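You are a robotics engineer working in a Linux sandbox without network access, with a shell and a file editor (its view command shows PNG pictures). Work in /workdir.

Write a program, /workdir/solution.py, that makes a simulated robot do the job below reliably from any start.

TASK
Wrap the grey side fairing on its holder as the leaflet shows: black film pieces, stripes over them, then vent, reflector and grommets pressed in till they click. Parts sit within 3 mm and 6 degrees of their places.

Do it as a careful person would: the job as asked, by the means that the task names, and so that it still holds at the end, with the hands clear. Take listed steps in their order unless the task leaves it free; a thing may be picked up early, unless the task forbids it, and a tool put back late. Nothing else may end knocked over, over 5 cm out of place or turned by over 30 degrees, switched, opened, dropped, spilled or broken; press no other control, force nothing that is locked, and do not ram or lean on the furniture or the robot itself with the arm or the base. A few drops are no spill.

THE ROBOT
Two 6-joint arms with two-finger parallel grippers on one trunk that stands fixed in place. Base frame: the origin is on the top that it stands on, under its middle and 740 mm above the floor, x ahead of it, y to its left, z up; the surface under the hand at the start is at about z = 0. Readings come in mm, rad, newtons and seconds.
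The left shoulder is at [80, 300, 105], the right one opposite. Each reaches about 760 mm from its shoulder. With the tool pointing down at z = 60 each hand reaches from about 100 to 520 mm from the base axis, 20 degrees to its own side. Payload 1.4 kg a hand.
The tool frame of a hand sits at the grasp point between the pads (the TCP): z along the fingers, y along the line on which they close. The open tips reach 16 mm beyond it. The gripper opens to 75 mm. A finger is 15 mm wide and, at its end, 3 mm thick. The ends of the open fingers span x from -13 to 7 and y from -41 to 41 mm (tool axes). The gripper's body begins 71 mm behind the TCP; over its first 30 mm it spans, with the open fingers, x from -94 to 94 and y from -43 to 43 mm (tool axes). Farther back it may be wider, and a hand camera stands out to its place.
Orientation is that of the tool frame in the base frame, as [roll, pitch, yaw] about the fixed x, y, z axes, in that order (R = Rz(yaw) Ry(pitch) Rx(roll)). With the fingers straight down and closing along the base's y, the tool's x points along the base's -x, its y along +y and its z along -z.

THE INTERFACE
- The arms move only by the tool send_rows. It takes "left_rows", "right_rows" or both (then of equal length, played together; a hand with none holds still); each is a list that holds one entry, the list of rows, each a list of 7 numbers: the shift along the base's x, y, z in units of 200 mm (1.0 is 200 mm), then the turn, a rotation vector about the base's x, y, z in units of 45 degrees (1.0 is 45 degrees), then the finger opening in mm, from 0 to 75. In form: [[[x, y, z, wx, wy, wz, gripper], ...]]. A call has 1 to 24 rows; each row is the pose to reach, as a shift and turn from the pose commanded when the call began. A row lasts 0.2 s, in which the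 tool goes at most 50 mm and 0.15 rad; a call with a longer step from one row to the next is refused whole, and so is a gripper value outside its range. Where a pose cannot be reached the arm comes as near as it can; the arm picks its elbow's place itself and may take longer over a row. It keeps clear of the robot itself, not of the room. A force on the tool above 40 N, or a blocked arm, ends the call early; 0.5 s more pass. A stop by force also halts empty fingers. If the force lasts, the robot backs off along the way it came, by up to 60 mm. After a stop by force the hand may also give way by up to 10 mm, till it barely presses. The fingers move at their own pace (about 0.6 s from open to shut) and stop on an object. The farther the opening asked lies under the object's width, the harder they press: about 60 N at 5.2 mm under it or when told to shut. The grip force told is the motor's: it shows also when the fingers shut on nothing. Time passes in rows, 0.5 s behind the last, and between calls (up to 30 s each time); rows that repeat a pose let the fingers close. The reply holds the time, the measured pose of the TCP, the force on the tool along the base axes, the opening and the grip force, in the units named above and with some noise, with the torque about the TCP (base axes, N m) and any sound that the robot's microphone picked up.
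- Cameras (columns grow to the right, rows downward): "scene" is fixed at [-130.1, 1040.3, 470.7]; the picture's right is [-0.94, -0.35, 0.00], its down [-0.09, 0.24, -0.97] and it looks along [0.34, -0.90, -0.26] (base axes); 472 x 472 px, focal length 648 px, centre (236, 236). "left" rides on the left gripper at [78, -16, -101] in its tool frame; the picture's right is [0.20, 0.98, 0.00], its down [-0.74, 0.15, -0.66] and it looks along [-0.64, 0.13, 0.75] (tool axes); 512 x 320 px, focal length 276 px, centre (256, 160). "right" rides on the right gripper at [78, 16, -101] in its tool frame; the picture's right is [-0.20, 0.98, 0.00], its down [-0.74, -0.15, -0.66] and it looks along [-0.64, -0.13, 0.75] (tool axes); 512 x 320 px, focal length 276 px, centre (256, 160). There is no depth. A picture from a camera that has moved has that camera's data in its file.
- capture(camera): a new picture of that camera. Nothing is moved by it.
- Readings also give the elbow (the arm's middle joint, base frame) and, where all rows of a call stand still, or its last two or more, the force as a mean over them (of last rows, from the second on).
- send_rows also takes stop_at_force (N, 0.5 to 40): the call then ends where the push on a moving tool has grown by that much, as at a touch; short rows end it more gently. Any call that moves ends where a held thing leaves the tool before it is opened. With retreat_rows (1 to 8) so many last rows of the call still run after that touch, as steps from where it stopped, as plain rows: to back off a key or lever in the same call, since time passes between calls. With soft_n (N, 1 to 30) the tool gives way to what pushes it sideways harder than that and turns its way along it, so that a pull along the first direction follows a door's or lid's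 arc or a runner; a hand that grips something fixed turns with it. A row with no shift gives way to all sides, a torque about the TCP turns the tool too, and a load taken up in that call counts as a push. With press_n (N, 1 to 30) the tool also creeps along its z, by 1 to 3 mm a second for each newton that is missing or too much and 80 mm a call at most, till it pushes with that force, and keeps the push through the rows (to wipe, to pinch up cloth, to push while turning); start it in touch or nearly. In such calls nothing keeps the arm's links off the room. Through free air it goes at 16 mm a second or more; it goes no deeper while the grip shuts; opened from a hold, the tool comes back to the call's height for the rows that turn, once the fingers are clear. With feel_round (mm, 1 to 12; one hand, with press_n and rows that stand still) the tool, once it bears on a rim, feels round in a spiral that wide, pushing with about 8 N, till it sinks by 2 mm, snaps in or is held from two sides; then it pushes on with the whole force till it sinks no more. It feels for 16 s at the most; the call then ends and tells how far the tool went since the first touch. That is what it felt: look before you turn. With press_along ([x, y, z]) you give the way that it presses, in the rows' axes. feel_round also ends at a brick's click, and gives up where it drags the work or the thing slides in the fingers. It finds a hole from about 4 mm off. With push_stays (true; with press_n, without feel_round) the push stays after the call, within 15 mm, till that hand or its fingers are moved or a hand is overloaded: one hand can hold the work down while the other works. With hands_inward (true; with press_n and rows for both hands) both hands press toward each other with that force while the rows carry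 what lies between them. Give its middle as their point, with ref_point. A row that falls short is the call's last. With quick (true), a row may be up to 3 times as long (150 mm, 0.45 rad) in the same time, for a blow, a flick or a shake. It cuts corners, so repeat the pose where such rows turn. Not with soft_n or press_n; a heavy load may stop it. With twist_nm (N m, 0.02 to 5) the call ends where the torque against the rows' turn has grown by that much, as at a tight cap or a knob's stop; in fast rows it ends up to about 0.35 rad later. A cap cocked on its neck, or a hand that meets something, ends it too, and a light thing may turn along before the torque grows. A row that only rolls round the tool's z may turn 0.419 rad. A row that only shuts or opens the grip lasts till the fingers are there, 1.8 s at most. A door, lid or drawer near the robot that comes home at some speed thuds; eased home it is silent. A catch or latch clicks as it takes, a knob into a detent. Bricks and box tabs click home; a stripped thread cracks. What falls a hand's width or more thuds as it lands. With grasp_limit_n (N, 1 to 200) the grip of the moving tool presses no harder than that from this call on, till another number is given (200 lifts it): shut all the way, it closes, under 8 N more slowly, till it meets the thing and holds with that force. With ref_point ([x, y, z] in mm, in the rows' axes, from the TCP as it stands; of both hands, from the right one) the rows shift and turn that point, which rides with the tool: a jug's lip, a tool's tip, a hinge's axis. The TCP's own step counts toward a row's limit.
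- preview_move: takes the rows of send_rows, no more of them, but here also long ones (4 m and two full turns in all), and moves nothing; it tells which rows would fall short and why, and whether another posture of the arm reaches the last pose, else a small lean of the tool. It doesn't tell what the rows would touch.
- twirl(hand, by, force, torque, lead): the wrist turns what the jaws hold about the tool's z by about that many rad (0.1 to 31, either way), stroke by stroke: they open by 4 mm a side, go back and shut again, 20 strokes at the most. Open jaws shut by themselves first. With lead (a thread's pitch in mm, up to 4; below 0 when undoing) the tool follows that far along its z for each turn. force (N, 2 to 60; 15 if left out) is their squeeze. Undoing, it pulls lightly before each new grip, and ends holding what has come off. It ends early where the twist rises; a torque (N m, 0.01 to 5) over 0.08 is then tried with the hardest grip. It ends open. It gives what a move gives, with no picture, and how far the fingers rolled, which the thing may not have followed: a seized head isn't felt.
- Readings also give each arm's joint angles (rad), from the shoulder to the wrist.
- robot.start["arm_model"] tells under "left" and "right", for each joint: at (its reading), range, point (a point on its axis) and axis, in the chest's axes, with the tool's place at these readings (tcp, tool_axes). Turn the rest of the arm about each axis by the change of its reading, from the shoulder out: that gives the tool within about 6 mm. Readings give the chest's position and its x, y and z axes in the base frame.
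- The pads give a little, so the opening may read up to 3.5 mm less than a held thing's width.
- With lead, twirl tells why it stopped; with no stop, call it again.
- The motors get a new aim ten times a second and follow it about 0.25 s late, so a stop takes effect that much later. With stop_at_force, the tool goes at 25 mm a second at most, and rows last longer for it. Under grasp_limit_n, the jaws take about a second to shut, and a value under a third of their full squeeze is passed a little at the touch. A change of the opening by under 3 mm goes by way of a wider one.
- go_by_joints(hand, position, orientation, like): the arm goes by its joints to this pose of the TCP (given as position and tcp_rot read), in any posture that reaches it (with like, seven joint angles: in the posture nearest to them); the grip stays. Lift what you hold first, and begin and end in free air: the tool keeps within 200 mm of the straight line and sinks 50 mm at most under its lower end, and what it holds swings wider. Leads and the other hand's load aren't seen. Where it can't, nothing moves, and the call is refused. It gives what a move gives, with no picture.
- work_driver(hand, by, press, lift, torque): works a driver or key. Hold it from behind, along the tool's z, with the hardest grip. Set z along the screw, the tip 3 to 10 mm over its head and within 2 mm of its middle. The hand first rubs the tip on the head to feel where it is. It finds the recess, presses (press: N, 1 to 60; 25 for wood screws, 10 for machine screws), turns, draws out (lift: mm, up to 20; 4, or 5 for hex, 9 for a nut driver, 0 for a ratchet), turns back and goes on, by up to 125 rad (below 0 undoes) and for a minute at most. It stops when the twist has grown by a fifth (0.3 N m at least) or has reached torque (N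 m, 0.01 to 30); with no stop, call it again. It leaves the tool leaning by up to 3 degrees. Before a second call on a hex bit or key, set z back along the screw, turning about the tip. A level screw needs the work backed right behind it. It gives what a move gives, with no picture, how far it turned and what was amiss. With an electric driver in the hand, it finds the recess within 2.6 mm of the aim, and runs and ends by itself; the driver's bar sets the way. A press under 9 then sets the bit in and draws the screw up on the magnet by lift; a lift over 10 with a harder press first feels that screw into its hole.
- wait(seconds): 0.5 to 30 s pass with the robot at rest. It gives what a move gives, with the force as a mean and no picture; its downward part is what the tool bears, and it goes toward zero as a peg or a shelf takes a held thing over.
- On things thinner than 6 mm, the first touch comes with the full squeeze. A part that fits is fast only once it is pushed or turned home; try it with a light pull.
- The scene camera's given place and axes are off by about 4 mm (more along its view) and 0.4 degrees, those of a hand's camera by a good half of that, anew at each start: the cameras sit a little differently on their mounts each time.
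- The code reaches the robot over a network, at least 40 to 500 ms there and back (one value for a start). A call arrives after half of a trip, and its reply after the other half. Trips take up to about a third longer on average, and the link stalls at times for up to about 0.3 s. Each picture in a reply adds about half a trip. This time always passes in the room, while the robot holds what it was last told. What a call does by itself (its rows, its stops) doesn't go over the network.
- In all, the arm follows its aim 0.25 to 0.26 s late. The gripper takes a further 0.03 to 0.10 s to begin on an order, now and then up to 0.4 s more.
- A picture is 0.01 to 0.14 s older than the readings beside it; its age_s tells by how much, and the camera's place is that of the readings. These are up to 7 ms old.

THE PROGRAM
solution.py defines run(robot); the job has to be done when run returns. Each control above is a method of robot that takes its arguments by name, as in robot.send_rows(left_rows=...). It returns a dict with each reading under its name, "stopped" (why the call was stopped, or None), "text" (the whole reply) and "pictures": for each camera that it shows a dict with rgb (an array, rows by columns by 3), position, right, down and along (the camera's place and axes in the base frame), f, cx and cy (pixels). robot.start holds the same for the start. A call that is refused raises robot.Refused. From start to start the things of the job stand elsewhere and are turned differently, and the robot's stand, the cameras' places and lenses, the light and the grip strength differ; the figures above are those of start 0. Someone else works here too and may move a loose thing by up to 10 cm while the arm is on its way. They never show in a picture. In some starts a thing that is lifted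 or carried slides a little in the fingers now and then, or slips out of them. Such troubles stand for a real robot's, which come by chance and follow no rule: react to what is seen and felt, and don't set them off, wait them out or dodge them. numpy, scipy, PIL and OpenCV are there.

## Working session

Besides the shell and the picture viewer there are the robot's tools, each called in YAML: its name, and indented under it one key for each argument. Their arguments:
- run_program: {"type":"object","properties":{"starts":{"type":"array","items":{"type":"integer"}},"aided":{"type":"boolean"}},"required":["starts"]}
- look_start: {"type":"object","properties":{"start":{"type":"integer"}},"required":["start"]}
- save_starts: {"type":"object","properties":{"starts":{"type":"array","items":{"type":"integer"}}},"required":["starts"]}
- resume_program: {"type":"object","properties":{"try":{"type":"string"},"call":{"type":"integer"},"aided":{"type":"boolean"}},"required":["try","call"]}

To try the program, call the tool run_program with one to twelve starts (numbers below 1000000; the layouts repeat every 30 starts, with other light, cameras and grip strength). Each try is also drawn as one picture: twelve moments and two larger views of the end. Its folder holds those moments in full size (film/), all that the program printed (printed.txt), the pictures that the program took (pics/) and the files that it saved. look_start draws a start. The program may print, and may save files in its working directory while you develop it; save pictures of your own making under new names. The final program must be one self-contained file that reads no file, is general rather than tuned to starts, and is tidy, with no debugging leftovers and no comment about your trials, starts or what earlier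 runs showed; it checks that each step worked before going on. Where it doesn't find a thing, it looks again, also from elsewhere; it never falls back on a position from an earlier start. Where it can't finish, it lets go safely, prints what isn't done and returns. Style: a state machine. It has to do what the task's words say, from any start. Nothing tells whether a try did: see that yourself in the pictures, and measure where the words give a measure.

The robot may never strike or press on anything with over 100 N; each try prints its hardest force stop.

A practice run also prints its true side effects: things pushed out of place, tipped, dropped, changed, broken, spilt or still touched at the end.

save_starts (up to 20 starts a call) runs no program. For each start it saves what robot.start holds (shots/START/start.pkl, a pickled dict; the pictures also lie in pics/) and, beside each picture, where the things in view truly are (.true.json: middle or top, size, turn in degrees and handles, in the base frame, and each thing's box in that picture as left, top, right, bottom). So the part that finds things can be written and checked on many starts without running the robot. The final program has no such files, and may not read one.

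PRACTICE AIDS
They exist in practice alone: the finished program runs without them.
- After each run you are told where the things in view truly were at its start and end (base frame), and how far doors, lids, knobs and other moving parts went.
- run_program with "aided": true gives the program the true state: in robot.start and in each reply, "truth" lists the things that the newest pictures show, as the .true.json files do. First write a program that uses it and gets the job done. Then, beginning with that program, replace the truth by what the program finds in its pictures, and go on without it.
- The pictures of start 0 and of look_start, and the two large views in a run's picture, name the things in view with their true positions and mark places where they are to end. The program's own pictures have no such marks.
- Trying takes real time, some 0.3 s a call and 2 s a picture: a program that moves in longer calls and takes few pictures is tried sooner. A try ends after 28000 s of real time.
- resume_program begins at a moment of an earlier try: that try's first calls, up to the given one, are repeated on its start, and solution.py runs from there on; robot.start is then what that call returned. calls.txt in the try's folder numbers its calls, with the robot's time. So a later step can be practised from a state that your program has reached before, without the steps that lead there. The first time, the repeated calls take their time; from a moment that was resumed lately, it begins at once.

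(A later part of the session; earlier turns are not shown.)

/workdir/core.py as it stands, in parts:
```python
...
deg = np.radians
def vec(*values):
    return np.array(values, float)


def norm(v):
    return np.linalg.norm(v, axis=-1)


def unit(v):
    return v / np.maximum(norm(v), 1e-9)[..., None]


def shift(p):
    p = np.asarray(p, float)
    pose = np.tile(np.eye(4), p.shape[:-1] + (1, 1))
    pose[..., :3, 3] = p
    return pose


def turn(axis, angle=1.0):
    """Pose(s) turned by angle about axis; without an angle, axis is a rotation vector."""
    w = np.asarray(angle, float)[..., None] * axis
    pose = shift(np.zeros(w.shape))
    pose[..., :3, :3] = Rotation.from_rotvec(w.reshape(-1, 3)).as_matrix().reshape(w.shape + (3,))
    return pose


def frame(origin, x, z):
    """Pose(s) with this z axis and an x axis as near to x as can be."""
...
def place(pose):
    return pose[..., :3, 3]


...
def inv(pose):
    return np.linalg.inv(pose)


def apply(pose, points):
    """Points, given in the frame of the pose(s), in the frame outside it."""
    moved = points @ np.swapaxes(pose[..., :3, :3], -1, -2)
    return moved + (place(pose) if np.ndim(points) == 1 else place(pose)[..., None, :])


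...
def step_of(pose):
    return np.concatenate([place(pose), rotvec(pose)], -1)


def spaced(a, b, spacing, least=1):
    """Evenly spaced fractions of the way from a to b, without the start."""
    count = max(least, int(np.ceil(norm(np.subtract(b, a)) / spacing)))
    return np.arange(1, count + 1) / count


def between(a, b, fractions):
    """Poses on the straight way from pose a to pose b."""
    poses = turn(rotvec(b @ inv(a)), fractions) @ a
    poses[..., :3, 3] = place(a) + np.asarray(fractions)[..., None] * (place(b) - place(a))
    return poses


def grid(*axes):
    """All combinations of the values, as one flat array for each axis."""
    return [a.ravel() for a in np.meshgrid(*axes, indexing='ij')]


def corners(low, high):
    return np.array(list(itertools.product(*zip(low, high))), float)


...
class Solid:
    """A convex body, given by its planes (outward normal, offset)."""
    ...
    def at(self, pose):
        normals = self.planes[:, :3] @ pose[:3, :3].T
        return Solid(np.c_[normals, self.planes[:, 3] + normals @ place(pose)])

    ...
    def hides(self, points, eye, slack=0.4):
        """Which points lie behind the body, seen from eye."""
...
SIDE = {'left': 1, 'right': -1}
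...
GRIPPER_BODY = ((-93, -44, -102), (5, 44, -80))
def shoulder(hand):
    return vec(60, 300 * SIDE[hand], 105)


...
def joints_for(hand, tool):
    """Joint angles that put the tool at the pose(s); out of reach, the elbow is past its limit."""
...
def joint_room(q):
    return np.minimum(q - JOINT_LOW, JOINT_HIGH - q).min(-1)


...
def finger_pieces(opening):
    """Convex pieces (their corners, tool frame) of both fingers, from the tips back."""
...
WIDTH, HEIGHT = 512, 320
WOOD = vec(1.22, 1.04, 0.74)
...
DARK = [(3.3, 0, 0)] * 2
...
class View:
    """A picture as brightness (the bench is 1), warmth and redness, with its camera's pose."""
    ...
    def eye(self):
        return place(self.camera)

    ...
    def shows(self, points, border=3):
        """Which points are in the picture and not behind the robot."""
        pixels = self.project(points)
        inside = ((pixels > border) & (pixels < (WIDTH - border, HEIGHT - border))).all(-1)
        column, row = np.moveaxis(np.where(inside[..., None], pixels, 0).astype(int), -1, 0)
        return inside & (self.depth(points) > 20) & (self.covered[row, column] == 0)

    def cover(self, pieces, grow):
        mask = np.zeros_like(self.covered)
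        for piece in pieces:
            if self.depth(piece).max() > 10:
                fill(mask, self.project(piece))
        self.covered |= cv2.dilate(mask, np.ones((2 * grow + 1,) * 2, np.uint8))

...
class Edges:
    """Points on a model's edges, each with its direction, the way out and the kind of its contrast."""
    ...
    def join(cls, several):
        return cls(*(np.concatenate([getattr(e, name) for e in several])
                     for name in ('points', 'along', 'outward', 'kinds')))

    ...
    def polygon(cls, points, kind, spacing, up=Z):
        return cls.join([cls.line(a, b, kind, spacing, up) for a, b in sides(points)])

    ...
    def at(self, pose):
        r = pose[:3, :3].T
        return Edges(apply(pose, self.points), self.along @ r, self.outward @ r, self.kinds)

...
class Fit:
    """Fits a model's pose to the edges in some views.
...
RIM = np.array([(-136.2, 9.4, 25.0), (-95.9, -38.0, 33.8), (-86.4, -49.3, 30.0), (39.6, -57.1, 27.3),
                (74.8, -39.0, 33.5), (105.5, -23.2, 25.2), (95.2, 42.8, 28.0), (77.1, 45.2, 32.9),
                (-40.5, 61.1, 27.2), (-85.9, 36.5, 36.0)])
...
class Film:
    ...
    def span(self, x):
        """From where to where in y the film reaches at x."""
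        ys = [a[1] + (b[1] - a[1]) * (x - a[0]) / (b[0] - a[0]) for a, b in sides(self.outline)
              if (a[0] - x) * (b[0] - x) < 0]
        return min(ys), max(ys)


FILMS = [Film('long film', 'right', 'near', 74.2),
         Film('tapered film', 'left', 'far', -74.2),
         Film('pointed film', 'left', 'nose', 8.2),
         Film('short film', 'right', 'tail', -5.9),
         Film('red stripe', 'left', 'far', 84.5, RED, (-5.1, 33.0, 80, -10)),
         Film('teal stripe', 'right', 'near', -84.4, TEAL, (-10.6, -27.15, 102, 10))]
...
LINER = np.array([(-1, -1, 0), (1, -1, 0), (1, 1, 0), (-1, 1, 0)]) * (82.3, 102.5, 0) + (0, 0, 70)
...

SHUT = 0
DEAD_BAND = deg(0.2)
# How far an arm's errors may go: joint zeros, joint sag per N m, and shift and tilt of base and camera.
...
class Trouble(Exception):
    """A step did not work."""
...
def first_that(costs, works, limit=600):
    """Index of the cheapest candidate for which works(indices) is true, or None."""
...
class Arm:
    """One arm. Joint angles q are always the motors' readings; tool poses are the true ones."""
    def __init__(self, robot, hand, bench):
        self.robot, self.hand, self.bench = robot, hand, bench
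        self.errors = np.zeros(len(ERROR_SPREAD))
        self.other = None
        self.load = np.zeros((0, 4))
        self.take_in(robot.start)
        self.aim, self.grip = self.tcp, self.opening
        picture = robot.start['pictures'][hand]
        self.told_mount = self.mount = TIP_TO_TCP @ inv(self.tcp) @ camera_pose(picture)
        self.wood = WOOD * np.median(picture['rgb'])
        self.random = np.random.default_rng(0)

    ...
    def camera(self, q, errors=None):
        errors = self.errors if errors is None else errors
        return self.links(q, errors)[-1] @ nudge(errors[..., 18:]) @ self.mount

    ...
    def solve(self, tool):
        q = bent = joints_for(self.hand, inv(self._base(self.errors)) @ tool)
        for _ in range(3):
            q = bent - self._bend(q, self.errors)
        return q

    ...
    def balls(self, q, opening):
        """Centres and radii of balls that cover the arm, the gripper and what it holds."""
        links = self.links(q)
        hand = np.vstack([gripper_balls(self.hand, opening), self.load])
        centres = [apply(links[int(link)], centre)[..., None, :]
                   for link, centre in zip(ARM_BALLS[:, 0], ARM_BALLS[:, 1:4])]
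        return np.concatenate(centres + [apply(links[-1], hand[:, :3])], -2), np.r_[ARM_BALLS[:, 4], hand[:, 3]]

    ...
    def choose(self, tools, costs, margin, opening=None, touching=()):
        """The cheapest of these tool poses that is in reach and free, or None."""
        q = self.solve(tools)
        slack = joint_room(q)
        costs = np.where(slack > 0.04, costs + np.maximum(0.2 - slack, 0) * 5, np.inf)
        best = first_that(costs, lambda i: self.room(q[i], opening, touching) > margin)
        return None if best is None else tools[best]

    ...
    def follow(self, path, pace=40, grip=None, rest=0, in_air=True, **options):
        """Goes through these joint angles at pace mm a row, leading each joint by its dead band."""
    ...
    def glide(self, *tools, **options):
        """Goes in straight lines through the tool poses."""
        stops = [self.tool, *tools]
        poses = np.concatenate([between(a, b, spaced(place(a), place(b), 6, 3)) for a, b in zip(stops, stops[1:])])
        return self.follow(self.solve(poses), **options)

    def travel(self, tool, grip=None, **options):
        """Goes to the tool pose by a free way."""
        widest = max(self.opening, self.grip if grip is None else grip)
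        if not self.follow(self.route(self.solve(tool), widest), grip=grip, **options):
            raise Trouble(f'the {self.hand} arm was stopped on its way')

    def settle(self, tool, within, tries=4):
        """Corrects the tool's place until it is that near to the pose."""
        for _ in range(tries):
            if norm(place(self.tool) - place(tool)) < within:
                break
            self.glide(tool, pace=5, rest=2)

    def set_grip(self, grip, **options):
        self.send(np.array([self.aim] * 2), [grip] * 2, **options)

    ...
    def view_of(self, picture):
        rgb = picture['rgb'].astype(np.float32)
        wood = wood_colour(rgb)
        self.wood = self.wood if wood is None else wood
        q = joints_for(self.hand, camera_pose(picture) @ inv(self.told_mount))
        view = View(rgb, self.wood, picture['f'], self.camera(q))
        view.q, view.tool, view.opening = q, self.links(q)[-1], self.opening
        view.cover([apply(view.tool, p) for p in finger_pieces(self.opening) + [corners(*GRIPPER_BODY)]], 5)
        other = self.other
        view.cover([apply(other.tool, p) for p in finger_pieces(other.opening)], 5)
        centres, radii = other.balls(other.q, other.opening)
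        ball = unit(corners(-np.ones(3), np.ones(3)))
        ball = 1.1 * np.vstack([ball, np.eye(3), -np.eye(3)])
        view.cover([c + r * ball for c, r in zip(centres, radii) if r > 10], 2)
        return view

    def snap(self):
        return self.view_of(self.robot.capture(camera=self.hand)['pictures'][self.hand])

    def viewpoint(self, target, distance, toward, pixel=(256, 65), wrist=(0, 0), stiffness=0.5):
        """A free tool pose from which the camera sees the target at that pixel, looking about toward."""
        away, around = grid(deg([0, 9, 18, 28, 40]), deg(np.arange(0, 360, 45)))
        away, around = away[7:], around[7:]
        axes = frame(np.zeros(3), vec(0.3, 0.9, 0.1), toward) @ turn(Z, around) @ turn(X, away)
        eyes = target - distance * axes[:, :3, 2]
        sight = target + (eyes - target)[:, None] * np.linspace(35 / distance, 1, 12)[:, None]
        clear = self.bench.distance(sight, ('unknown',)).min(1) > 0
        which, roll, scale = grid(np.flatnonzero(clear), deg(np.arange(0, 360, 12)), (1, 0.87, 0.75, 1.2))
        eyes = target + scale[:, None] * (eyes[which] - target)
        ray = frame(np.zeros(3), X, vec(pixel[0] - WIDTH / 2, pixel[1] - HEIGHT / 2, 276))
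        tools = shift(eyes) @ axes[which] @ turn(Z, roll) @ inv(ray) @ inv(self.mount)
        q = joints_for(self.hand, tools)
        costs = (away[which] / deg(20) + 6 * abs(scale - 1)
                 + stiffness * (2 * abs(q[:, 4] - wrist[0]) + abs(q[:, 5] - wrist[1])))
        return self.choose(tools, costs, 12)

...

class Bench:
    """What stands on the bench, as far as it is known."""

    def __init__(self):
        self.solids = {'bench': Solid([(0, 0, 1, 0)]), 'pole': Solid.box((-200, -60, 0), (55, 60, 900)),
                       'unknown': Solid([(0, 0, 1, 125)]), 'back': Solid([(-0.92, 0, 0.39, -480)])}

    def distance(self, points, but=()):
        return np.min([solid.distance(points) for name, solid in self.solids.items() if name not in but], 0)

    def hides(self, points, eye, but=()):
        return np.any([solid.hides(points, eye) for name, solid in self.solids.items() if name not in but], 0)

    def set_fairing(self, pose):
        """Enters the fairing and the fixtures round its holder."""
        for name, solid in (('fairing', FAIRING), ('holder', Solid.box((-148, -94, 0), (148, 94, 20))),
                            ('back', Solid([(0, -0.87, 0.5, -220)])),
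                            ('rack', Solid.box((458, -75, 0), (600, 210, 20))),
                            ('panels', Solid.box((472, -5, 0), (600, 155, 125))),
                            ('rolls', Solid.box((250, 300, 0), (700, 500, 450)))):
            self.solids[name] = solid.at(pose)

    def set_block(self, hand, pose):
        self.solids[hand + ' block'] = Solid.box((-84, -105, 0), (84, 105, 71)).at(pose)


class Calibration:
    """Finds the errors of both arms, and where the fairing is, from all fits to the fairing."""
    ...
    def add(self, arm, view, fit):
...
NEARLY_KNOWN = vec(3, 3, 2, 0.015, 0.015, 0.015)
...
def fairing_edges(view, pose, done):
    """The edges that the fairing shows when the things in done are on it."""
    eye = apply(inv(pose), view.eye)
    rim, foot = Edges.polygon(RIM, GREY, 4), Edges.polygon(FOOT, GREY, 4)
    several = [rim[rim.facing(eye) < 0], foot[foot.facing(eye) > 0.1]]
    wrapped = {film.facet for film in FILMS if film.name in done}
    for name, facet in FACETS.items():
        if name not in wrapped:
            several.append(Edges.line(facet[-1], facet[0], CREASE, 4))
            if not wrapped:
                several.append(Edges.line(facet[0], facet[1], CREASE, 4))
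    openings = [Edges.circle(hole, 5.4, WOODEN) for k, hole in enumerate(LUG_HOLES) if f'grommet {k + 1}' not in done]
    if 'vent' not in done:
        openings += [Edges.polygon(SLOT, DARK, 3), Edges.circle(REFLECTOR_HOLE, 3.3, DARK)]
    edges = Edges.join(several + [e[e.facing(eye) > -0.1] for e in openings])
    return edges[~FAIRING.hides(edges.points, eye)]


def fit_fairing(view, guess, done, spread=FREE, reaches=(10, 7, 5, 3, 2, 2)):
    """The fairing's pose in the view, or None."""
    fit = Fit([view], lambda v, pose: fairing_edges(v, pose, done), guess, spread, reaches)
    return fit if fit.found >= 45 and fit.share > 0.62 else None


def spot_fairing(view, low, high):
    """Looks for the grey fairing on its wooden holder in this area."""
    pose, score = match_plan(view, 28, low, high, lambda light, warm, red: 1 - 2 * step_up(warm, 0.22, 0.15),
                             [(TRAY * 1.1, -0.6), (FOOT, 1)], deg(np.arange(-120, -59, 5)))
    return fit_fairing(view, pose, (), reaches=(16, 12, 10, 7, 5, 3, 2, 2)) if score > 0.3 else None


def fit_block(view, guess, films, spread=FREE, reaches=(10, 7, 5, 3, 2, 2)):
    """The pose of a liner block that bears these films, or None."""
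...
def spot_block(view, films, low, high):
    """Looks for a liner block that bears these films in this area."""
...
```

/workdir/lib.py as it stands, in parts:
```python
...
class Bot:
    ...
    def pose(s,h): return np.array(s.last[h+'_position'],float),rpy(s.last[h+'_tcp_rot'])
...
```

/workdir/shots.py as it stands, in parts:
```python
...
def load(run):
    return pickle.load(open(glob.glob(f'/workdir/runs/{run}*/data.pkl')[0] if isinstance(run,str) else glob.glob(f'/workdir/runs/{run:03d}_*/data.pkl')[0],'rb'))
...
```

```bash
cd /workdir; python3 - <<'EOF'
s=open('src/e_robot.py').read()
a=s.index("    def viewpoint(self"); b=s.index("class Bench:")
s=s[:a]+'''    def hides(self, points, eyes):
        """Which points this arm hides from each of the eyes."""
        centres, radii = self.balls(self.q, self.opening)
        sight = (eyes[:, None] - points)[:, :, None]
        off = centres - points[:, None]
        along = np.clip((off * sight).sum(-1) / (sight ** 2).sum(-1), 0, 1)
        return (norm(off - along[..., None] * sight) < radii + 4).any(-1)

    def viewpoint(self, points, distance, toward, grip, wrist=(0, 0), stiffness=0.3):
        """A free tool pose from which the camera, looking about toward, sees the points best."""
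        target = points.mean(0)
        away, around = (a[7:] for a in grid(deg([0, 10, 20, 32, 45]), deg(np.arange(0, 360, 45))))
        axes = frame(np.zeros(3), vec(0.3, 0.9, 0.1), toward) @ turn(Z, around) @ turn(X, away)
        eyes = target - distance * axes[:, :3, 2]
        hidden = self.bench.hides(points, eyes[:, None], VAGUE) | self.other.hides(points, eyes)
        which, roll, scale, row = grid(np.flatnonzero(hidden.mean(1) < 0.5), deg(np.arange(0, 360, 15)),
                                       (1, 0.87, 0.75, 1.2), (65, 110))
        ray = frame(np.zeros(3), X, np.c_[0 * row, row - HEIGHT / 2, 0 * row + self.focal])
        eyes = target + scale[:, None] * (eyes[which] - target)
        cameras = shift(eyes) @ axes[which] @ turn(Z, roll) @ inv(ray)
        blank = View(np.zeros((1, 1, 3)), WOOD, self.focal, self.mount)
        blank.cover(finger_pieces(grip) + [corners(*GRIPPER_BODY)], 10)
        tools = cameras @ inv(self.mount)
        missed = (hidden[which] | ~blank.shows(apply(inv(tools), points), 20)).mean(1)
        q = joints_for(self.hand, tools)
        costs = (8 * missed + away[which] / deg(20) + 6 * abs(scale - 1)
                 + stiffness * (2 * abs(q[:, 4] - wrist[0]) + abs(q[:, 5] - wrist[1])))
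        return self.choose(tools, np.where(missed < 0.5, costs, np.inf), 12, grip)

    def look_at(self, points, distance, toward, grip=WIDE, **options):
        """Goes to such a viewpoint and takes a picture; None if there is none."""
        tool = self.viewpoint(points, distance, toward, grip, **options)
        if tool is None:
            return None
        self.travel(tool, grip, rest=2)
        return self.snap()

    # Pressing.

    def rub(self, tools, normal, force, **options):
        """Presses against a surface while the tool goes through the poses, which lie just above it."""
        self.follow(self.solve(tools[:1]), rest=6, in_air=False, press_n=force,
                    press_along=self.told(-normal), **options)
        if len(tools) > 1:
            self.follow(self.solve(line_through(tools)), pace=6, rest=2, in_air=False, press_n=force,
                        press_along=self.told(-normal), **options)

    def told(self, direction):
        """A true direction at the tool as the motors count it."""
        return [float(v) for v in self.tcp[:3, :3] @ self.tool[:3, :3].T @ direction]

    def back_off(self, way):
        """Leaves a contact by this shift, wherever a press has left the arm's command."""
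        goal = shift(way) @ self.tool
        for _ in range(2):
            self.aim = self.tcp
            self.glide(goal, pace=15, rest=1)
            if norm(place(self.tool) - place(goal)) < 0.4 * norm(way):
                break
        self.aim = self.tcp


'''+s[b:]
s=s.replace("SHUT = 0\n","SHUT, WIDE = 0, 75\n# Solids that only stand for things that may be there.\nVAGUE = ('unknown', 'clutter')\n")
s=s.replace("        self.wood = WOOD * np.median(picture['rgb'])\n","        self.focal, self.wood = picture['f'], WOOD * np.median(picture['rgb'])\n")
s=s.replace("View(rgb, self.wood, picture['f'], self.camera(q))","View(rgb, self.wood, self.focal, self.camera(q))")
s=s.replace('''        stops = [self.tool, *tools]
        poses = np.concatenate([between(a, b, spaced(place(a), place(b), 6, 3)) for a, b in zip(stops, stops[1:])])
        return self.follow(self.solve(poses), **options)
''','''        return self.follow(self.solve(line_through([self.tool, *tools])), **options)
''')
s=s.replace("""'unknown': Solid([(0, 0, 1, 125)]), 'back'""","""'unknown': Solid([(0, 0, 1, 125)]), 'clutter': Solid([(0, 0, 1, 24)]),
                       'back'""")
open('src/e_robot.py','w').write(s)
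s=open('src/a_head.py').read()
s=s.replace('''def grid(*axes):''','''def line_through(poses):
    """Poses close together on the straight lines from the first pose through the others."""
    return np.concatenate([between(a, b, spaced(place(a), place(b), 6, 3)) for a, b in zip(poses, poses[1:])])


def grid(*axes):''')
open('src/a_head.py','w').write(s)
s=open('src/f_find.py').read()
s=s.replace('''    openings = [Edges''','''    for film in FILMS[:4]:
        if film.name in done:
            edges = Edges.polygon(film.outline, DARK, 4).at(done[film.name])
            several.append(edges[edges.points[:, 2] > 41])
    openings = [Edges''')
s+='''def fit_film(view, film, guess, flat_from, reaches=(12, 9, 6, 4, 3, 2)):
    """The pose of a film that lies flat on its facet from x = flat_from on, or None."""
    edges = Edges.polygon(film.outline, film.kind, 2)
    edges = edges[edges.points[:, 0] > flat_from]
    fit = Fit([view], lambda v, pose: edges, guess, (8, 6, 0.01, 1e-4, 1e-4, 0.08), reaches)
    return fit if fit.found >= 15 and fit.share > 0.5 else None


'''
open('src/f_find.py','w').write(s)
EOF
cat > src/g_cell.py <<'EOF'
# ------------------------------------------------------------------------- the bench as a whole

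class Cell:
    """The robot at its bench, and what it knows of the things there."""

    def __init__(self, robot):
        self.bench = Bench()
        self.arms = {hand: Arm(robot, hand, self.bench) for hand in SIDE}
        left, right = self.arms.values()
        left.other, right.other = right, left
        self.calibration = Calibration([left, right])
        self.blocks = {}
        self.done = {}

    @property
    def fairing(self):
        return self.calibration.fairing

    def park(self, arm):
        side = SIDE[arm.hand]
        x, y, z = grid([330, 290], [380, 440], [210, 250])
        tools = frame(np.c_[x, side * y, z], -X, vec(0.55, 0.15 * side, -0.82))
        tool = arm.choose(tools, np.arange(len(tools), dtype=float), 15)
        if tool is None:
            raise Trouble(f'the {arm.hand} arm finds no place to wait')
        if norm(place(tool) - place(arm.tool)) > 10:
            arm.travel(tool)

    def sight_fairing(self, arm, view, search=False):
        """Fits the fairing in the view and calibrates with it; gives the fit or None."""
        fit = None if self.fairing is None else fit_fairing(view, self.fairing, self.done)
        if fit is None and search:
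            fit = spot_fairing(view, (100, -420), (520, 320))
        if fit is not None:
            self.calibration.add(arm, view, fit)
            self.bench.set_fairing(self.fairing)
        return fit

    def find_fairing(self, arm):
        for y in (-50, -190, 90, -50):
            guess = shift([300, y, 0]) @ turn(Z, deg(-90)) if self.fairing is None else self.fairing
            view = arm.look_at(apply(guess, RIM + 2 * Z), 390, vec(0.45, -0.3 * SIDE[arm.hand] + y / 1000, -0.85),
                               AJAR)
            if view is not None and self.sight_fairing(arm, view, search=True):
                return
        raise Trouble('the fairing is not to be seen')

    def calibrate(self, arm):
        """Finds the camera's true mount from the fingers, and the arm's errors from views of the fairing."""
        side = SIDE[arm.hand]
        views = [arm.view_of(arm.robot.start['pictures'][arm.hand])]
        views[0].opening = arm.robot.start[arm.hand + '_opening']
        self.find_fairing(arm)
        for toward, wrist in (((0.5, -0.3, -0.8), (0, 0)), ((0.1, -0.5, -0.85), (-0.4, 0.8)),
                              ((0.6, -0.1, -0.8), (0.6, -0.2)), ((0.7, -0.55, -0.5), (0, -1.2)),
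                              ((0.2, -0.8, -0.55), (-0.6, 1.5)), ((0.5, -0.6, -0.6), (-0.7, -0.4)),
                              ((0.3, -0.2, -0.9), (0.3, 0.6)), ((0.6, -0.4, -0.7), (0.3, -0.7))):
            view = arm.look_at(apply(self.fairing, RIM + 2 * Z), 280, vec(*toward) * (1, side, 1), AJAR,
                               wrist=side * vec(*wrist), stiffness=1.5)
            if view is not None and self.sight_fairing(arm, view, search=True):
                views.append(view)
        if len(views) < 5:
            raise Trouble(f'the {arm.hand} camera sees the fairing too badly')
        for view in views:
            view.camera = arm.told_mount
            view.covered[:] = 0
        fit = Fit(views, finger_edges, np.eye(4), (2, 2, 2, 1e-4, 1e-4, 1e-4), (9, 6, 4, 2, 2))
        arm.mount = inv(fit.pose) @ arm.told_mount

    def films_on(self, hand):
        return [film for film in FILMS if film.hand == hand and film.name not in self.done]

    def set_block(self, hand, pose):
        self.blocks[hand] = pose
        self.bench.set_block(hand, pose)

    def find_block(self, arm):
        side = SIDE[arm.hand]
        around = self.blocks.get(arm.hand, shift(place(self.fairing) + (115, 320 * side, 0)))
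        for aside, toward in (((0, 0, 0), (0.5, 0, -0.85)), ((-70, -60 * side, 0), (0.3, -0.2 * side, -0.9)),
                              ((0, 90 * side, 0), (0.6, 0.1 * side, -0.8))):
            view = arm.look_at(apply(around, LINER + 3 * Z) + aside, 300, vec(*toward))
            fit = view and spot_block(view, self.films_on(arm.hand), place(around) - 220, place(around) + 220)
            if fit:
                middle = apply(fit.pose, 70 * Z)
                self.set_block(arm.hand, frame(middle * (1, 1, 0), fit.pose[:3, 0], Z))
                return
        raise Trouble(f'the {arm.hand} liner block is not to be seen')

    def survey(self):
        for arm in self.arms.values():
            up = shift(75 * Z) @ arm.tool
            outward = unit(np.cross(Z, place(up) - shoulder(arm.hand)))
            arm.glide(frame(place(up), up[:3, 0], apply(turn(outward, deg(-20)), -Z)))
        self.park(self.arms['right'])
        for arm in self.arms.values():
            self.calibrate(arm)
            self.park(arm)
        for arm in self.arms.values():
            self.find_block(arm)
            self.park(arm)
        del self.bench.solids['unknown']


EOF
rm src/g_job.py; sed -i 's/^SHUT, WIDE = 0, 75/SHUT, AJAR, WIDE = 0, 8, 75/' src/e_robot.py
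cat > src/h_film.py <<'EOF'
# ------------------------------------------------------------------------------ sticking films

PITCHES = deg(np.arange(15, 71, 5))
PINCH_OPENING = 44
# A film is peeled and laid along this slope (ahead and up, for each mm of its length).
PEEL = vec(0.66, 0, 0.94)
BEYOND = 9


def pinch_pose(side, skew, pitch):
    """The tool on a tab, in the film's axes: its pads slope down by pitch toward the film."""
    return turn(Y, pitch) @ turn(Z, skew) @ frame(np.zeros(3), side * Y, X)


def hover_height(pitch):
    """How high over the facet the fingertips hold a laid film."""
    return 1 + 10 * np.sin(pitch)


def cheapest_chain(costs, change):
    """Picks a column in each row of costs; change[i, j] is the price of going from column i to j."""
    total, choices = costs[0], []
    for row in costs[1:]:
        options = total[:, None] + change
        choices.append(options.argmin(0))
        total = options.min(0) + row
    chain = [total.argmin()]
    for choice in reversed(choices):
        chain.append(choice[chain[-1]])
    return total.min(), chain[::-1]


class FilmWork:
    """The states that take one film from its liner to the fairing. Each returns the next state."""

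    def __init__(self, cell, film):
        self.cell, self.film, self.name = cell, film, film.name
        self.holder = cell.arms[film.hand]
        self.helper = self.holder.other
        self.free = film.length / 2 - film.hold[0]
        self.grasps = self.lying = None

    def begin(self):
        return self.approach

    # Planning.

    def tab(self):
        return self.cell.blocks[self.film.hand] @ self.film.on_liner @ shift(self.film.hold)

    def stations(self, pitches):
        """The hold on the film: at the pinch, through the peel, and down onto the fairing."""
        on_fairing = self.cell.fairing @ self.film.target @ shift(self.film.hold)
        peel = [self.tab() @ shift(part * self.free * PEEL) for part in (0, 0.5, 1)]
        peel.append(shift(25 * Z) @ peel[-1])
        lay = [on_fairing @ shift(part * self.free * PEEL + (BEYOND + 5, 0, up))
               for part, up in ((1, 22), (0.5, 9))]
        low = on_fairing @ shift(BEYOND * X + hover_height(pitches)[..., None] * Z)
        return np.array([np.broadcast_to(pose, low.shape) for pose in peel + lay + [low]])

    def plan(self):
        """Chooses how the tab is pinched, and the pitch of the fingers at each station."""
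        arm, stations = self.holder, self.stations(PITCHES)

        def strain(tools, opening):
            q = arm.solve(tools)
            slack, room = joint_room(q), np.full(len(q), -np.inf)
            fine = slack > 0.03
            if fine.any():
                room[fine] = arm.room(q[fine], opening, alone=True)
            return np.where(room > 1, 12 * np.maximum(0.15 - slack, 0) + np.maximum(4 - room, 0) / 3, np.inf)

        liking = np.tile(abs(PITCHES - deg(40)) / deg(100), (len(stations), 1))
        liking[0] = np.where((PITCHES > deg(24)) & (PITCHES < deg(61)), abs(PITCHES - deg(37)) / deg(10), np.inf)
        liking[-1] = abs(PITCHES - deg(35)) / deg(15)
        best = (np.inf, None)
        for side, skew in itertools.product((1, -1), deg(np.arange(-50, 51, 10))):
            grasps = pinch_pose(side, skew, PITCHES)
            tools = stations @ grasps
            costs = liking + strain(tools.reshape(-1, 4, 4), SHUT).reshape(liking.shape)
            costs[0] += strain(tools[0], PINCH_OPENING) + strain(tools[0] @ shift(-35 * Z), PINCH_OPENING)
            cost, chain = cheapest_chain(costs, (PITCHES[:, None] - PITCHES) ** 2 * 2)
            cost += (skew / deg(25)) ** 2
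            if cost < best[0]:
                best = cost, (grasps[chain], PITCHES[chain[-1]])
        if best[1] is None:
            raise Trouble(f'the {arm.hand} arm cannot bring the {self.name} to its place')
        self.grasps, self.pitch = best[1]

    def tools(self):
        return self.stations(self.pitch) @ self.grasps

    # Taking the film.

    def approach(self):
        """Brings the open fingers before the tab, and makes sure where it is."""
        arm, cell = self.holder, self.cell
        cell.park(self.helper)
        for _ in range(3):
            self.plan()
            arm.travel(self.tools()[0] @ shift(-35 * Z), PINCH_OPENING, rest=2)
            fit = fit_block(arm.snap(), cell.blocks[arm.hand], cell.films_on(arm.hand), NEARLY_KNOWN * 2)
            if fit is not None:
                cell.set_block(arm.hand, fit.pose)
                return self.peel
            cell.find_block(arm)
        raise Trouble(f'the {self.name} is not to be seen on its liner')

    def peel(self):
        arm, tools = self.holder, self.tools()
        arm.glide(tools[0] @ shift(-25 * Z), tools[0], pace=8, rest=2)
        arm.settle(tools[0], 1.5)
        arm.set_grip(SHUT)
        arm.glide(*tools[1:4], pace=6, rest=1)
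        arm.snap()
        return self.lay

    def lay(self):
        arm, tools = self.holder, self.tools()
        hanging = np.linspace(0.2, 1, 5)[:, None] * self.free * vec(0.42, 0, -0.9)
        arm.load = np.c_[apply(inv(self.grasps[3]), hanging), np.full(5, 8)]
        try:
            arm.travel(tools[4], pace=25, rest=3)
        finally:
            arm.load = np.zeros((0, 4))
        arm.glide(*tools[5:], pace=8, rest=2)
        self.lying = self.film.target @ shift(0.7 * BEYOND * X)
        return self.align

    # Putting it in its place.

    def measure(self, view, flat_from):
        """Sees where the film lies in the fairing's frame; tells whether it was found."""
        fairing = fit_fairing(view, self.cell.fairing, self.cell.done, reaches=(7, 5, 3, 2, 2))
        fit = fairing and fit_film(view, self.film, fairing.pose @ self.lying, flat_from)
        if fit:
            self.lying = inv(fairing.pose) @ fit.pose
        return bool(fit)

    def watch(self, arm, flat_from):
        """Brings an arm's camera to where it can measure the film."""
        film = self.film
        target = self.cell.fairing @ film.target
        outline = Edges.polygon(film.outline, DARK, 12).points
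        points = apply(target, outline[outline[:, 0] > flat_from] + 2 * Z)
        inward = vec(0, -SIDE[arm.hand], 0)
        for aside in (0.3 * X, 0.7 * X, -0.2 * X, 0.3 * X + 0.5 * inward):
            view = arm.look_at(points, 195, 0.35 * inward + aside - target[:3, 2])
            if view is not None and self.measure(view, flat_from):
                return
        raise Trouble(f'the {self.name} is not to be seen on the fairing')

    def misfit(self):
        """How far the film's worst corner lies from its place."""
        return norm(apply(self.lying, self.film.outline) - apply(self.film.target, self.film.outline)).max()

    def align(self):
        """The holder drags the film to its place while the helper watches."""
        arm, film = self.holder, self.film
        flat_from = film.hold[0] + 2.2 * hover_height(self.pitch)
        self.watch(self.helper, flat_from)
        for turn_no in range(10):
            if self.misfit() < 0.9 + 0.12 * turn_no:
                return self.tack
            off = step_of(inv(film.target) @ self.lying)
            goal = film.target @ shift(np.clip(0.35 * off[0], 0, 3) * X if off[0] > 3 else np.zeros(3))
            fairing = self.cell.fairing
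            tool = fairing @ goal @ inv(fairing @ self.lying) @ arm.tool
            facet = fairing @ film.target
            tool = shift((hover_height(self.pitch) - apply(inv(facet), place(tool))[2]) * facet[:3, 2]) @ tool
            arm.glide(tool, pace=3, rest=4)
            self.lying = goal
            if not self.measure(self.helper.snap(), flat_from):
                self.watch(self.helper, flat_from)
        raise Trouble(f'the {self.name} does not come to its place')

    # Sticking it down.

    def lane(self, begin, end, across=0.5):
        """Points just above the film from x = begin to end, at this share of its width."""
        xs = begin + np.r_[0, spaced([begin], [end], 15)] * (end - begin)
        spans = np.array([self.film.span(x) for x in xs])
        margin = np.minimum(5, np.diff(spans)[:, 0] / 2)
        ys = (1 - across) * (spans[:, 0] + margin) + across * (spans[:, 1] - margin)
        return apply(self.cell.fairing @ self.lying, np.c_[xs, ys, 0 * xs + 4])

    def finger_on(self, arm, points, ahead):
        """Free tool poses for the shut fingertips at the points, leaning ahead if they can; or None."""
        normal = (self.cell.fairing @ self.lying)[:3, 2]
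        lean, around, roll = grid(deg([8, 20, 32, 44, 55]), deg(np.arange(0, 360, 30)), deg(np.arange(0, 360, 20)))
        attitude = frame(np.zeros(3), ahead, -normal) @ turn(Z, around) @ turn(Y, -lean) @ turn(Z, roll)
        ends = np.array([points[0] + 20 * normal, points[0], points[-1], points[-1] + 20 * normal])
        q = arm.solve(shift(ends)[:, None] @ attitude)
        slack = joint_room(q).min(0)
        costs = (abs(lean - deg(22)) / deg(20) + 3 * np.sin(lean) * (1 - np.cos(around))
                 + 5 * np.maximum(0.25 - slack, 0) + 0.1 * norm(q[0] - arm.q))

        def works(chosen):
            room = arm.room(q[:, chosen].reshape(-1, 6), SHUT, ('fairing', 'clutter'))
            return room.reshape(len(ends), -1).min(0) > 5

        best = first_that(np.where(slack > 0.06, costs, np.inf), works)
        return None if best is None else shift(points) @ attitude[best]

    def stroke(self, arm, points, ahead, **options):
        """Presses the film down along the points; the fingertips stay on the last one."""
        normal = (self.cell.fairing @ self.lying)[:3, 2]
        tools = self.finger_on(arm, points, ahead)
        if tools is None:
            return False
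        arm.travel(shift(16 * normal) @ tools[0], SHUT)
        arm.glide(tools[0], pace=8, rest=1)
        arm.rub(tools, normal, 6, **options)
        return True

    def tack(self):
        film, holder = self.film, self.holder
        facet = self.cell.fairing @ film.target
        self.tacked_at = film.hold[0] + min(0.8 * self.free, 80)
        if not self.stroke(self.helper, self.lane(self.tacked_at, self.tacked_at)[:1], facet[:3, 0], push_stays=True):
            raise Trouble(f'the {self.helper.hand} arm cannot reach the {self.name}')
        raised = shift(4 * facet[:3, 2]) @ holder.tool
        holder.glide(raised, grip=AJAR, pace=2, rest=2)
        holder.glide(shift(5 * facet[:3, 2]) @ raised @ shift(-30 * Z), pace=8)
        self.helper.back_off(25 * facet[:3, 2])
        return self.wipe

    def wipe(self):
        film = self.film
        facet = self.cell.fairing @ film.target
        end, tacked = film.length / 2 - 2, self.tacked_at
        strokes = [(self.helper, self.lane(tacked, end)), (self.holder, self.lane(tacked, -end))]
        if np.ptp(film.outline[:, 1]) > 20:
            strokes += [(self.holder, self.lane(end - 4, 8 - end, across)) for across in (0.1, 0.9)]
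        for first, points in strokes:
            for arm in (first, first.other):
                self.cell.park(arm.other)
                if self.stroke(arm, points, points[-1] - points[0]):
                    arm.back_off(25 * facet[:3, 2])
                    break
            else:
                raise Trouble(f'neither arm can wipe the {self.name}')
        self.wiper = arm
        return self.check

    def check(self):
        self.watch(self.wiper, -np.inf)
        self.cell.done[self.name] = self.lying
        return None


EOF
cat > src/j_job.py <<'EOF'
# ----------------------------------------------------------------------------------- the job

class Job:
    """The state machine. A state is a method that returns the next state."""

    def __init__(self, robot):
        self.cell = Cell(robot)
        self.queue = [FilmWork(self.cell, film) for film in FILMS]
        self.state = self.survey

    def survey(self):
        self.cell.survey()
        return self.next_piece

    def next_piece(self):
        waiting = [work for work in self.queue if work.name not in self.cell.done]
        return waiting[0].begin if waiting else self.finish

    def finish(self):
        for arm in self.cell.arms.values():
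            self.cell.park(arm)
        self.queue = None

    def step(self):
        self.state = self.state() or self.next_piece

    def run(self):
        while self.queue is not None:
            self.step()


def run(robot):
    Job(robot).run()
EOF
cat > hook.py <<'EOF'
# ---- dev hook (not in the final program)
import pickle as _pk, sys as _sys, time as _time, traceback as _tb, types as _ty, io as _io
np.set_printoptions(precision=2,suppress=True,linewidth=200)
_REC=[]; _LOG=open('log.txt','w',buffering=1); _N=[0]; _CK={}
def log(*a): print(f'[{_N[0]}]',*a,file=_LOG)
class _Robot:
    def __init__(s,r): s.r=r; s.start=r.start; s.Refused=r.Refused; _REC.append(('start',{},r.start))
    def __getattr__(s,name):
        def call(**k):
            o=getattr(s.r,name)(**k); _REC.append((name,k,o)); _N[0]+=1
            if name!='capture':
                extra=[l for l in o['text'].split('\n') if l and not l.startswith(('t:','left_','right_','chest','left joints','right joints'))]
                if extra and name!='preview_move': log('  !',name,[a for a in k if 'rows' in a],' | '.join(extra)[:300])
            return o
        return call
class _P(_pk.Pickler):
    def persistent_id(s,o):
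        if isinstance(o,_Robot): return 'robot'
        if isinstance(o,Film): return ('film',FILMS.index(o))
        if isinstance(o,type) and globals().get(o.__name__) is o and o is not Rotation: return ('class',o.__name__)
        if 'KINDS' in globals() and isinstance(o,Part): return ('part',o.name)
def _dump(o): b=_io.BytesIO(); _P(b).dump(o); return b.getvalue()
def _load(b,robot):
    class U(_pk.Unpickler):
        def persistent_load(s,p): return robot if p=='robot' else FILMS[p[1]] if p[0]=='film' else KINDS[p[1]] if p[0]=='part' else globals()[p[1]]
    return U(_io.BytesIO(b)).load()
def dev(main):
    def run(robot):
        t=_time.process_time()
        try: main(_Robot(robot))
        except Exception: log(_tb.format_exc()); print('DEV CRASH')
        finally: log('cpu',_time.process_time()-t); _pk.dump(_REC,open('rec.pkl','wb')); _pk.dump(_CK,open('ck.pkl','wb'))
    return run
def watch(owner,name,say):
    f=getattr(owner,name) if not isinstance(owner,dict) else owner[name]
    def g(*a,**k):
        r=f(*a,**k); say(r,*a,**k); return r
    g.__name__=name
    if isinstance(owner,dict): owner[name]=g
    else: setattr(owner,name,g)
def _st(T): return step_of(T)*[1,1,1,57.3,57.3,57.3]
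_fit0=Fit.__init__
def _fit(s,views,e,pose,spread,reaches):
    _fit0(s,views,e,pose,spread,reaches); log('   fit',_sys._getframe(1).f_code.co_name,f'{s.found}/{s.seen}',_st(inv(pose)@s.pose))
Fit.__init__=_fit
def make_job(robot):
    if not RESUME: return Job(robot)
    ck=_pk.load(open(f'/workdir/runs/{RESUME[0]}/ck.pkl','rb')); _N[0]=RESUME[1]
    return _load(ck[RESUME[1]],robot)
def drive(job,stop=lambda name,piece: False):
    while job.queue is not None:
        name,piece=job.state.__name__,getattr(job.state.__self__,'name','')
        _CK[_N[0]]=_dump(job); log('STATE',name,piece,'t',job.cell.arms['left'].reply['t'])
        if stop(name,piece): break
        job.step()
watch(FilmWork,'plan',lambda r,s: log('plan',s.name,'pitch',np.degrees([np.arccos(abs(g[2,1])) for g in s.grasps]).round(),'axis',s.grasps[0][:3,2],'x',s.grasps[0][:3,0]))
watch(FilmWork,'measure',lambda r,s,v,f: log('measure',r,_st(inv(s.film.target)@s.lying)[[0,1,5]],'misfit %.2f'%s.misfit(),'holder',apply(inv(s.cell.fairing@s.film.target@shift(s.film.hold)),place(s.holder.tool))))
watch(Arm,'rub',lambda r,s,tools,n,f,**k: log('rub',s.hand,'end off',place(s.tool)-place(tools[-1]),'height %.1f'%((place(s.tool)-place(tools[-1]))@n+4),'lean %.0f'%np.degrees(np.arccos(-tools[0][:3,2]@n)),'force',s.force))
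EOF
cat > build.py <<'EOF'
"""build.py [final | dev x_foo.py [RUN CALL]]"""
import glob,sys
src=''.join(open(f).read() for f in sorted(glob.glob('/workdir/src/*.py'))).rstrip()+'\n'
open('/workdir/core.py','w').write(src)
a=sys.argv
if len(a)>1:
    res=f'RESUME={(a[3],int(a[4])) if len(a)>4 else None}\n'
    open('/workdir/solution.py','w').write(src if a[1]=='final' else src+'\n\n'+res+open('/workdir/hook.py').read()+'\n'+open(a[2]).read())
EOF
cat > x_all.py <<'EOF'
@dev
def run(robot): drive(make_job(robot))
EOF
sed -i "s/text=open(src).read().replace(\"_pk.dump(_REC,open('rec.pkl','wb'))\",\"None\")/text=open(src).read().replace(\"_pk.dump(_REC,open('rec.pkl','wb'))\",\"None\")/" replay.py
python3 build.py dev x_all.py; cat > /tmp/t.py <<'EOF'
import sys,time; sys.path.insert(0,'/workdir')
from scene import *
for i in range(30):
    c=cell(i); out=[]; t=time.time()
    for f in FILMS:
        if f.hand not in c.blocks: out.append('noblock'); continue
        w=FilmWork(c,f)
        try: w.plan(); g=w.grasps; out.append(f"{'+-'[int(g[0][1,0]*SIDE[f.hand]<0)]}{np.degrees(np.arcsin(g[0][1,2])):.0f}:"+'/'.join(f'{np.degrees(np.arccos(abs(x[2,1]))):.0f}' for x in g[[0,3,4,6]]))
        except Trouble: out.append('NONE')
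    print(i,*out,round(time.time()-t,1))
EOF
python3 /tmp/t.py
```

```text
0 -10:35/40/40/35 NONE --10:45/40/40/45 --10:35/40/45/50 +0:45/40/40/35 --20:35/40/40/65 2.7
1 -0:35/40/40/35 -10:35/40/40/35 -0:35/40/40/50 --10:35/40/40/50 -10:35/40/40/35 --10:35/40/40/35 2.8
2 -0:35/40/40/35 -0:35/40/40/40 -0:35/40/40/65 -0:35/40/40/45 -10:35/40/40/35 --30:35/40/40/45 3.1
3 -0:35/40/40/35 -0:35/40/40/40 -20:35/40/40/55 --10:35/40/40/65 -10:35/40/40/35 -0:35/40/40/35 3.1
4 -0:35/40/40/35 --10:35/40/30/55 -10:35/40/40/60 --10:35/40/40/65 -10:35/40/40/35 --10:35/40/40/35 3.1
5 -0:35/40/40/35 +20:35/40/40/35 --10:40/40/40/45 -0:35/40/40/55 +10:35/40/40/35 -0:35/40/40/35 2.4
6 -0:35/40/40/35 -0:35/40/40/40 -10:35/40/40/40 --10:35/40/40/65 -10:35/40/40/35 -0:35/40/40/35 2.2
7 -0:35/40/40/35 +0:35/35/25/35 -0:35/40/40/50 --10:35/45/55/60 +0:35/40/40/35 --10:35/40/40/35 1.9
8 noblock -0:35/40/35/40 -0:35/40/40/50 noblock -10:35/40/40/35 noblock 1.0
9 -20:35/40/40/35 NONE -0:40/40/40/65 -0:35/40/45/70 -10:40/40/40/35 -0:35/40/40/35 1.9
10 -0:35/40/40/35 +20:35/40/40/35 -0:35/40/40/50 --10:35/40/40/65 -10:35/40/40/35 -0:35/40/40/35 2.0
11 -0:35/40/40/35 +20:35/40/40/30 -0:35/40/40/45 --10:35/40/40/65 -10:35/40/40/35 -0:35/40/40/35 2.0
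12 -0:35/40/40/35 -10:35/40/40/35 --10:35/40/40/45 -0:35/40/40/55 -10:35/40/40/35 --10:35/40/40/35 1.9
13 -0:35/40/40/35 -0:35/40/40/40 -0:35/40/40/65 -0:35/40/40/65 -10:35/40/40/35 -0:35/40/40/35 1.9
14 -0:40/40/40/35 -0:35/40/40/40 -0:35/40/40/50 --10:35/40/40/65 -10:35/40/40/35 -0:35/40/40/35 1.9
15 -0:35/40/40/35 +10:35/40/40/35 -0:35/40/40/65 --10:35/40/40/50 +0:35/40/35/35 -0:35/40/40/35 1.9
16 -0:35/40/40/35 +20:35/40/40/40 -0:35/40/40/65 --10:35/40/40/65 -10:35/40/40/35 -0:35/40/40/35 1.9
17 -0:35/40/40/35 -0:35/40/40/40 -20:35/40/40/55 -10:35/40/40/55 -10:35/40/40/35 --10:35/40/40/35 2.0
18 -0:35/40/40/35 +30:45/30/40/35 -0:35/40/40/70 --10:35/40/40/50 -10:35/40/40/35 -0:35/40/40/35 2.0
19 -0:35/40/40/35 -0:35/40/40/40 -0:35/40/40/50 --10:35/40/40/50 -10:35/40/40/35 --10:35/40/40/35 2.0
20 -10:35/40/40/35 +0:35/40/40/35 --10:40/40/40/45 -0:35/40/40/60 +0:35/40/40/35 --10:30/40/40/35 1.9
21 noblock +10:35/40/35/30 --30:45/40/40/60 noblock +10:50/40/40/35 noblock 0.8
22 -0:35/40/40/35 -0:40/40/35/40 -0:35/40/40/45 --10:35/40/40/65 -10:35/40/40/35 -0:35/40/40/35 2.1
23 noblock +10:45/40/40/35 --10:35/40/40/55 noblock +0:40/40/35/35 noblock 1.0
24 -0:35/40/40/35 +10:35/40/40/35 -0:35/40/40/50 -0:35/40/40/55 +0:35/40/35/35 --10:35/40/40/35 2.0
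25 -0:35/40/40/35 +20:40/30/35/30 --20:45/40/40/50 -10:35/40/40/60 -0:45/40/40/40 --10:35/40/40/35 1.9
26 -0:35/40/40/35 --10:40/35/25/50 -0:45/40/40/45 --10:35/40/40/50 -0:40/40/40/40 -0:35/40/40/35 2.0
27 -0:35/40/40/35 -0:40/40/40/40 -0:35/40/40/45 -0:35/40/40/55 -10:35/40/40/35 --10:35/40/40/35 2.2
28 -0:35/40/40/35 -10:40/40/40/35 -0:35/40/40/65 -10:35/40/40/55 -10:35/40/40/35 --20:35/40/40/35 2.1
29 -0:35/40/40/35 +10:35/40/40/35 +20:35/40/40/50 --10:35/40/40/65 +0:35/40/35/35 --20:35/40/40/35 2.0
```

run_program:
  starts: [3]

```text
start 3: the program ran to its end; ended at 514 s after 255 calls; force stops 1, the hardest at 42 N; side effects: wp liner r tipped; wp board was pushed out of place; wp tail is still touched; picture: runs/017_start3/film.png
truly, at the start (base frame, mm): long black film piece middle [434.0, -257.0, 70.0], turned 180.0 degrees; teal vinyl stripe middle [402.0, -413.0, 70.0], turned 180.0 degrees; tapered black film piece middle [429.0, 196.0, 70.0], turned 0.0 degrees; red vinyl stripe middle [391.0, 354.0, 70.0], turned 0.0 degrees; pointed black film piece middle [390.0, 277.0, 70.0], turned 0.0 degrees; short black film piece middle [380.0, -337.0, 70.0], turned 180.0 degrees; black vent grille middle [193.0, 224.0, 10.0], turned 10.0 degrees; orange reflector middle [343.0, 241.0, 10.0], turned 175.0 degrees; rubber grommet middle [345.0, 146.0, 9.0], turned 39.0 degrees; rubber grommet middle [547.0, 66.0, 9.0], turned -1.0 degrees; rubber grommet middle [481.0, -183.0, 16.0], turned -51.0 degrees; liner block middle [459.0, 270.0, 35.0], turned -90.0 degrees; liner block middle [459.0, -330.0, 35.0], turned -90.0 degrees; orange felt squeegee middle [237.0, -358.0, 5.0], turned -59.0 degrees; stepped side panel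 middle [394.0, -520.0, 64.0], turned -90.0 degrees; grey side fairing middle [318.0, -41.0, 27.0], turned -90.0 degrees
truly, at the end (base frame, mm): long black film piece middle [283.0, -29.0, 35.0], turned -90.0 degrees; teal vinyl stripe middle [492.0, -145.0, 237.0], turned 178.0 degrees; tapered black film piece middle [357.0, -36.0, 35.0], turned -89.0 degrees; red vinyl stripe middle [396.0, 360.0, 70.0], turned -1.0 degrees; pointed black film piece middle [313.0, 58.0, 34.0], turned -88.0 degrees; short black film piece middle [431.0, -117.0, 194.0], turned 178.0 degrees; orange reflector middle [343.0, 241.0, 10.0], turned 175.0 degrees; rubber grommet middle [345.0, 146.0, 9.0], turned 39.0 degrees; rubber grommet middle [547.0, 66.0, 9.0], turned -1.0 degrees; rubber grommet middle [443.0, -134.0, 9.0], turned -1.0 degrees; grey side fairing middle [318.0, -40.0, 27.0], turned -90.0 degrees; liner block middle [480.0, -145.0, 130.0], turned -36.0 degrees; fittings board middle [466.0, 27.0, 8.0], turned -100.0 degrees; side fairing leaflet middle [671.0, -7.0, 133.0], turned -90.0 degrees; orange felt squeegee middle [237.0, -358.0, 5.0], turned -59.0 degrees; liner block middle [463.0, 275.0, 35.0], turned -91.0 degrees
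DEV CRASH
```

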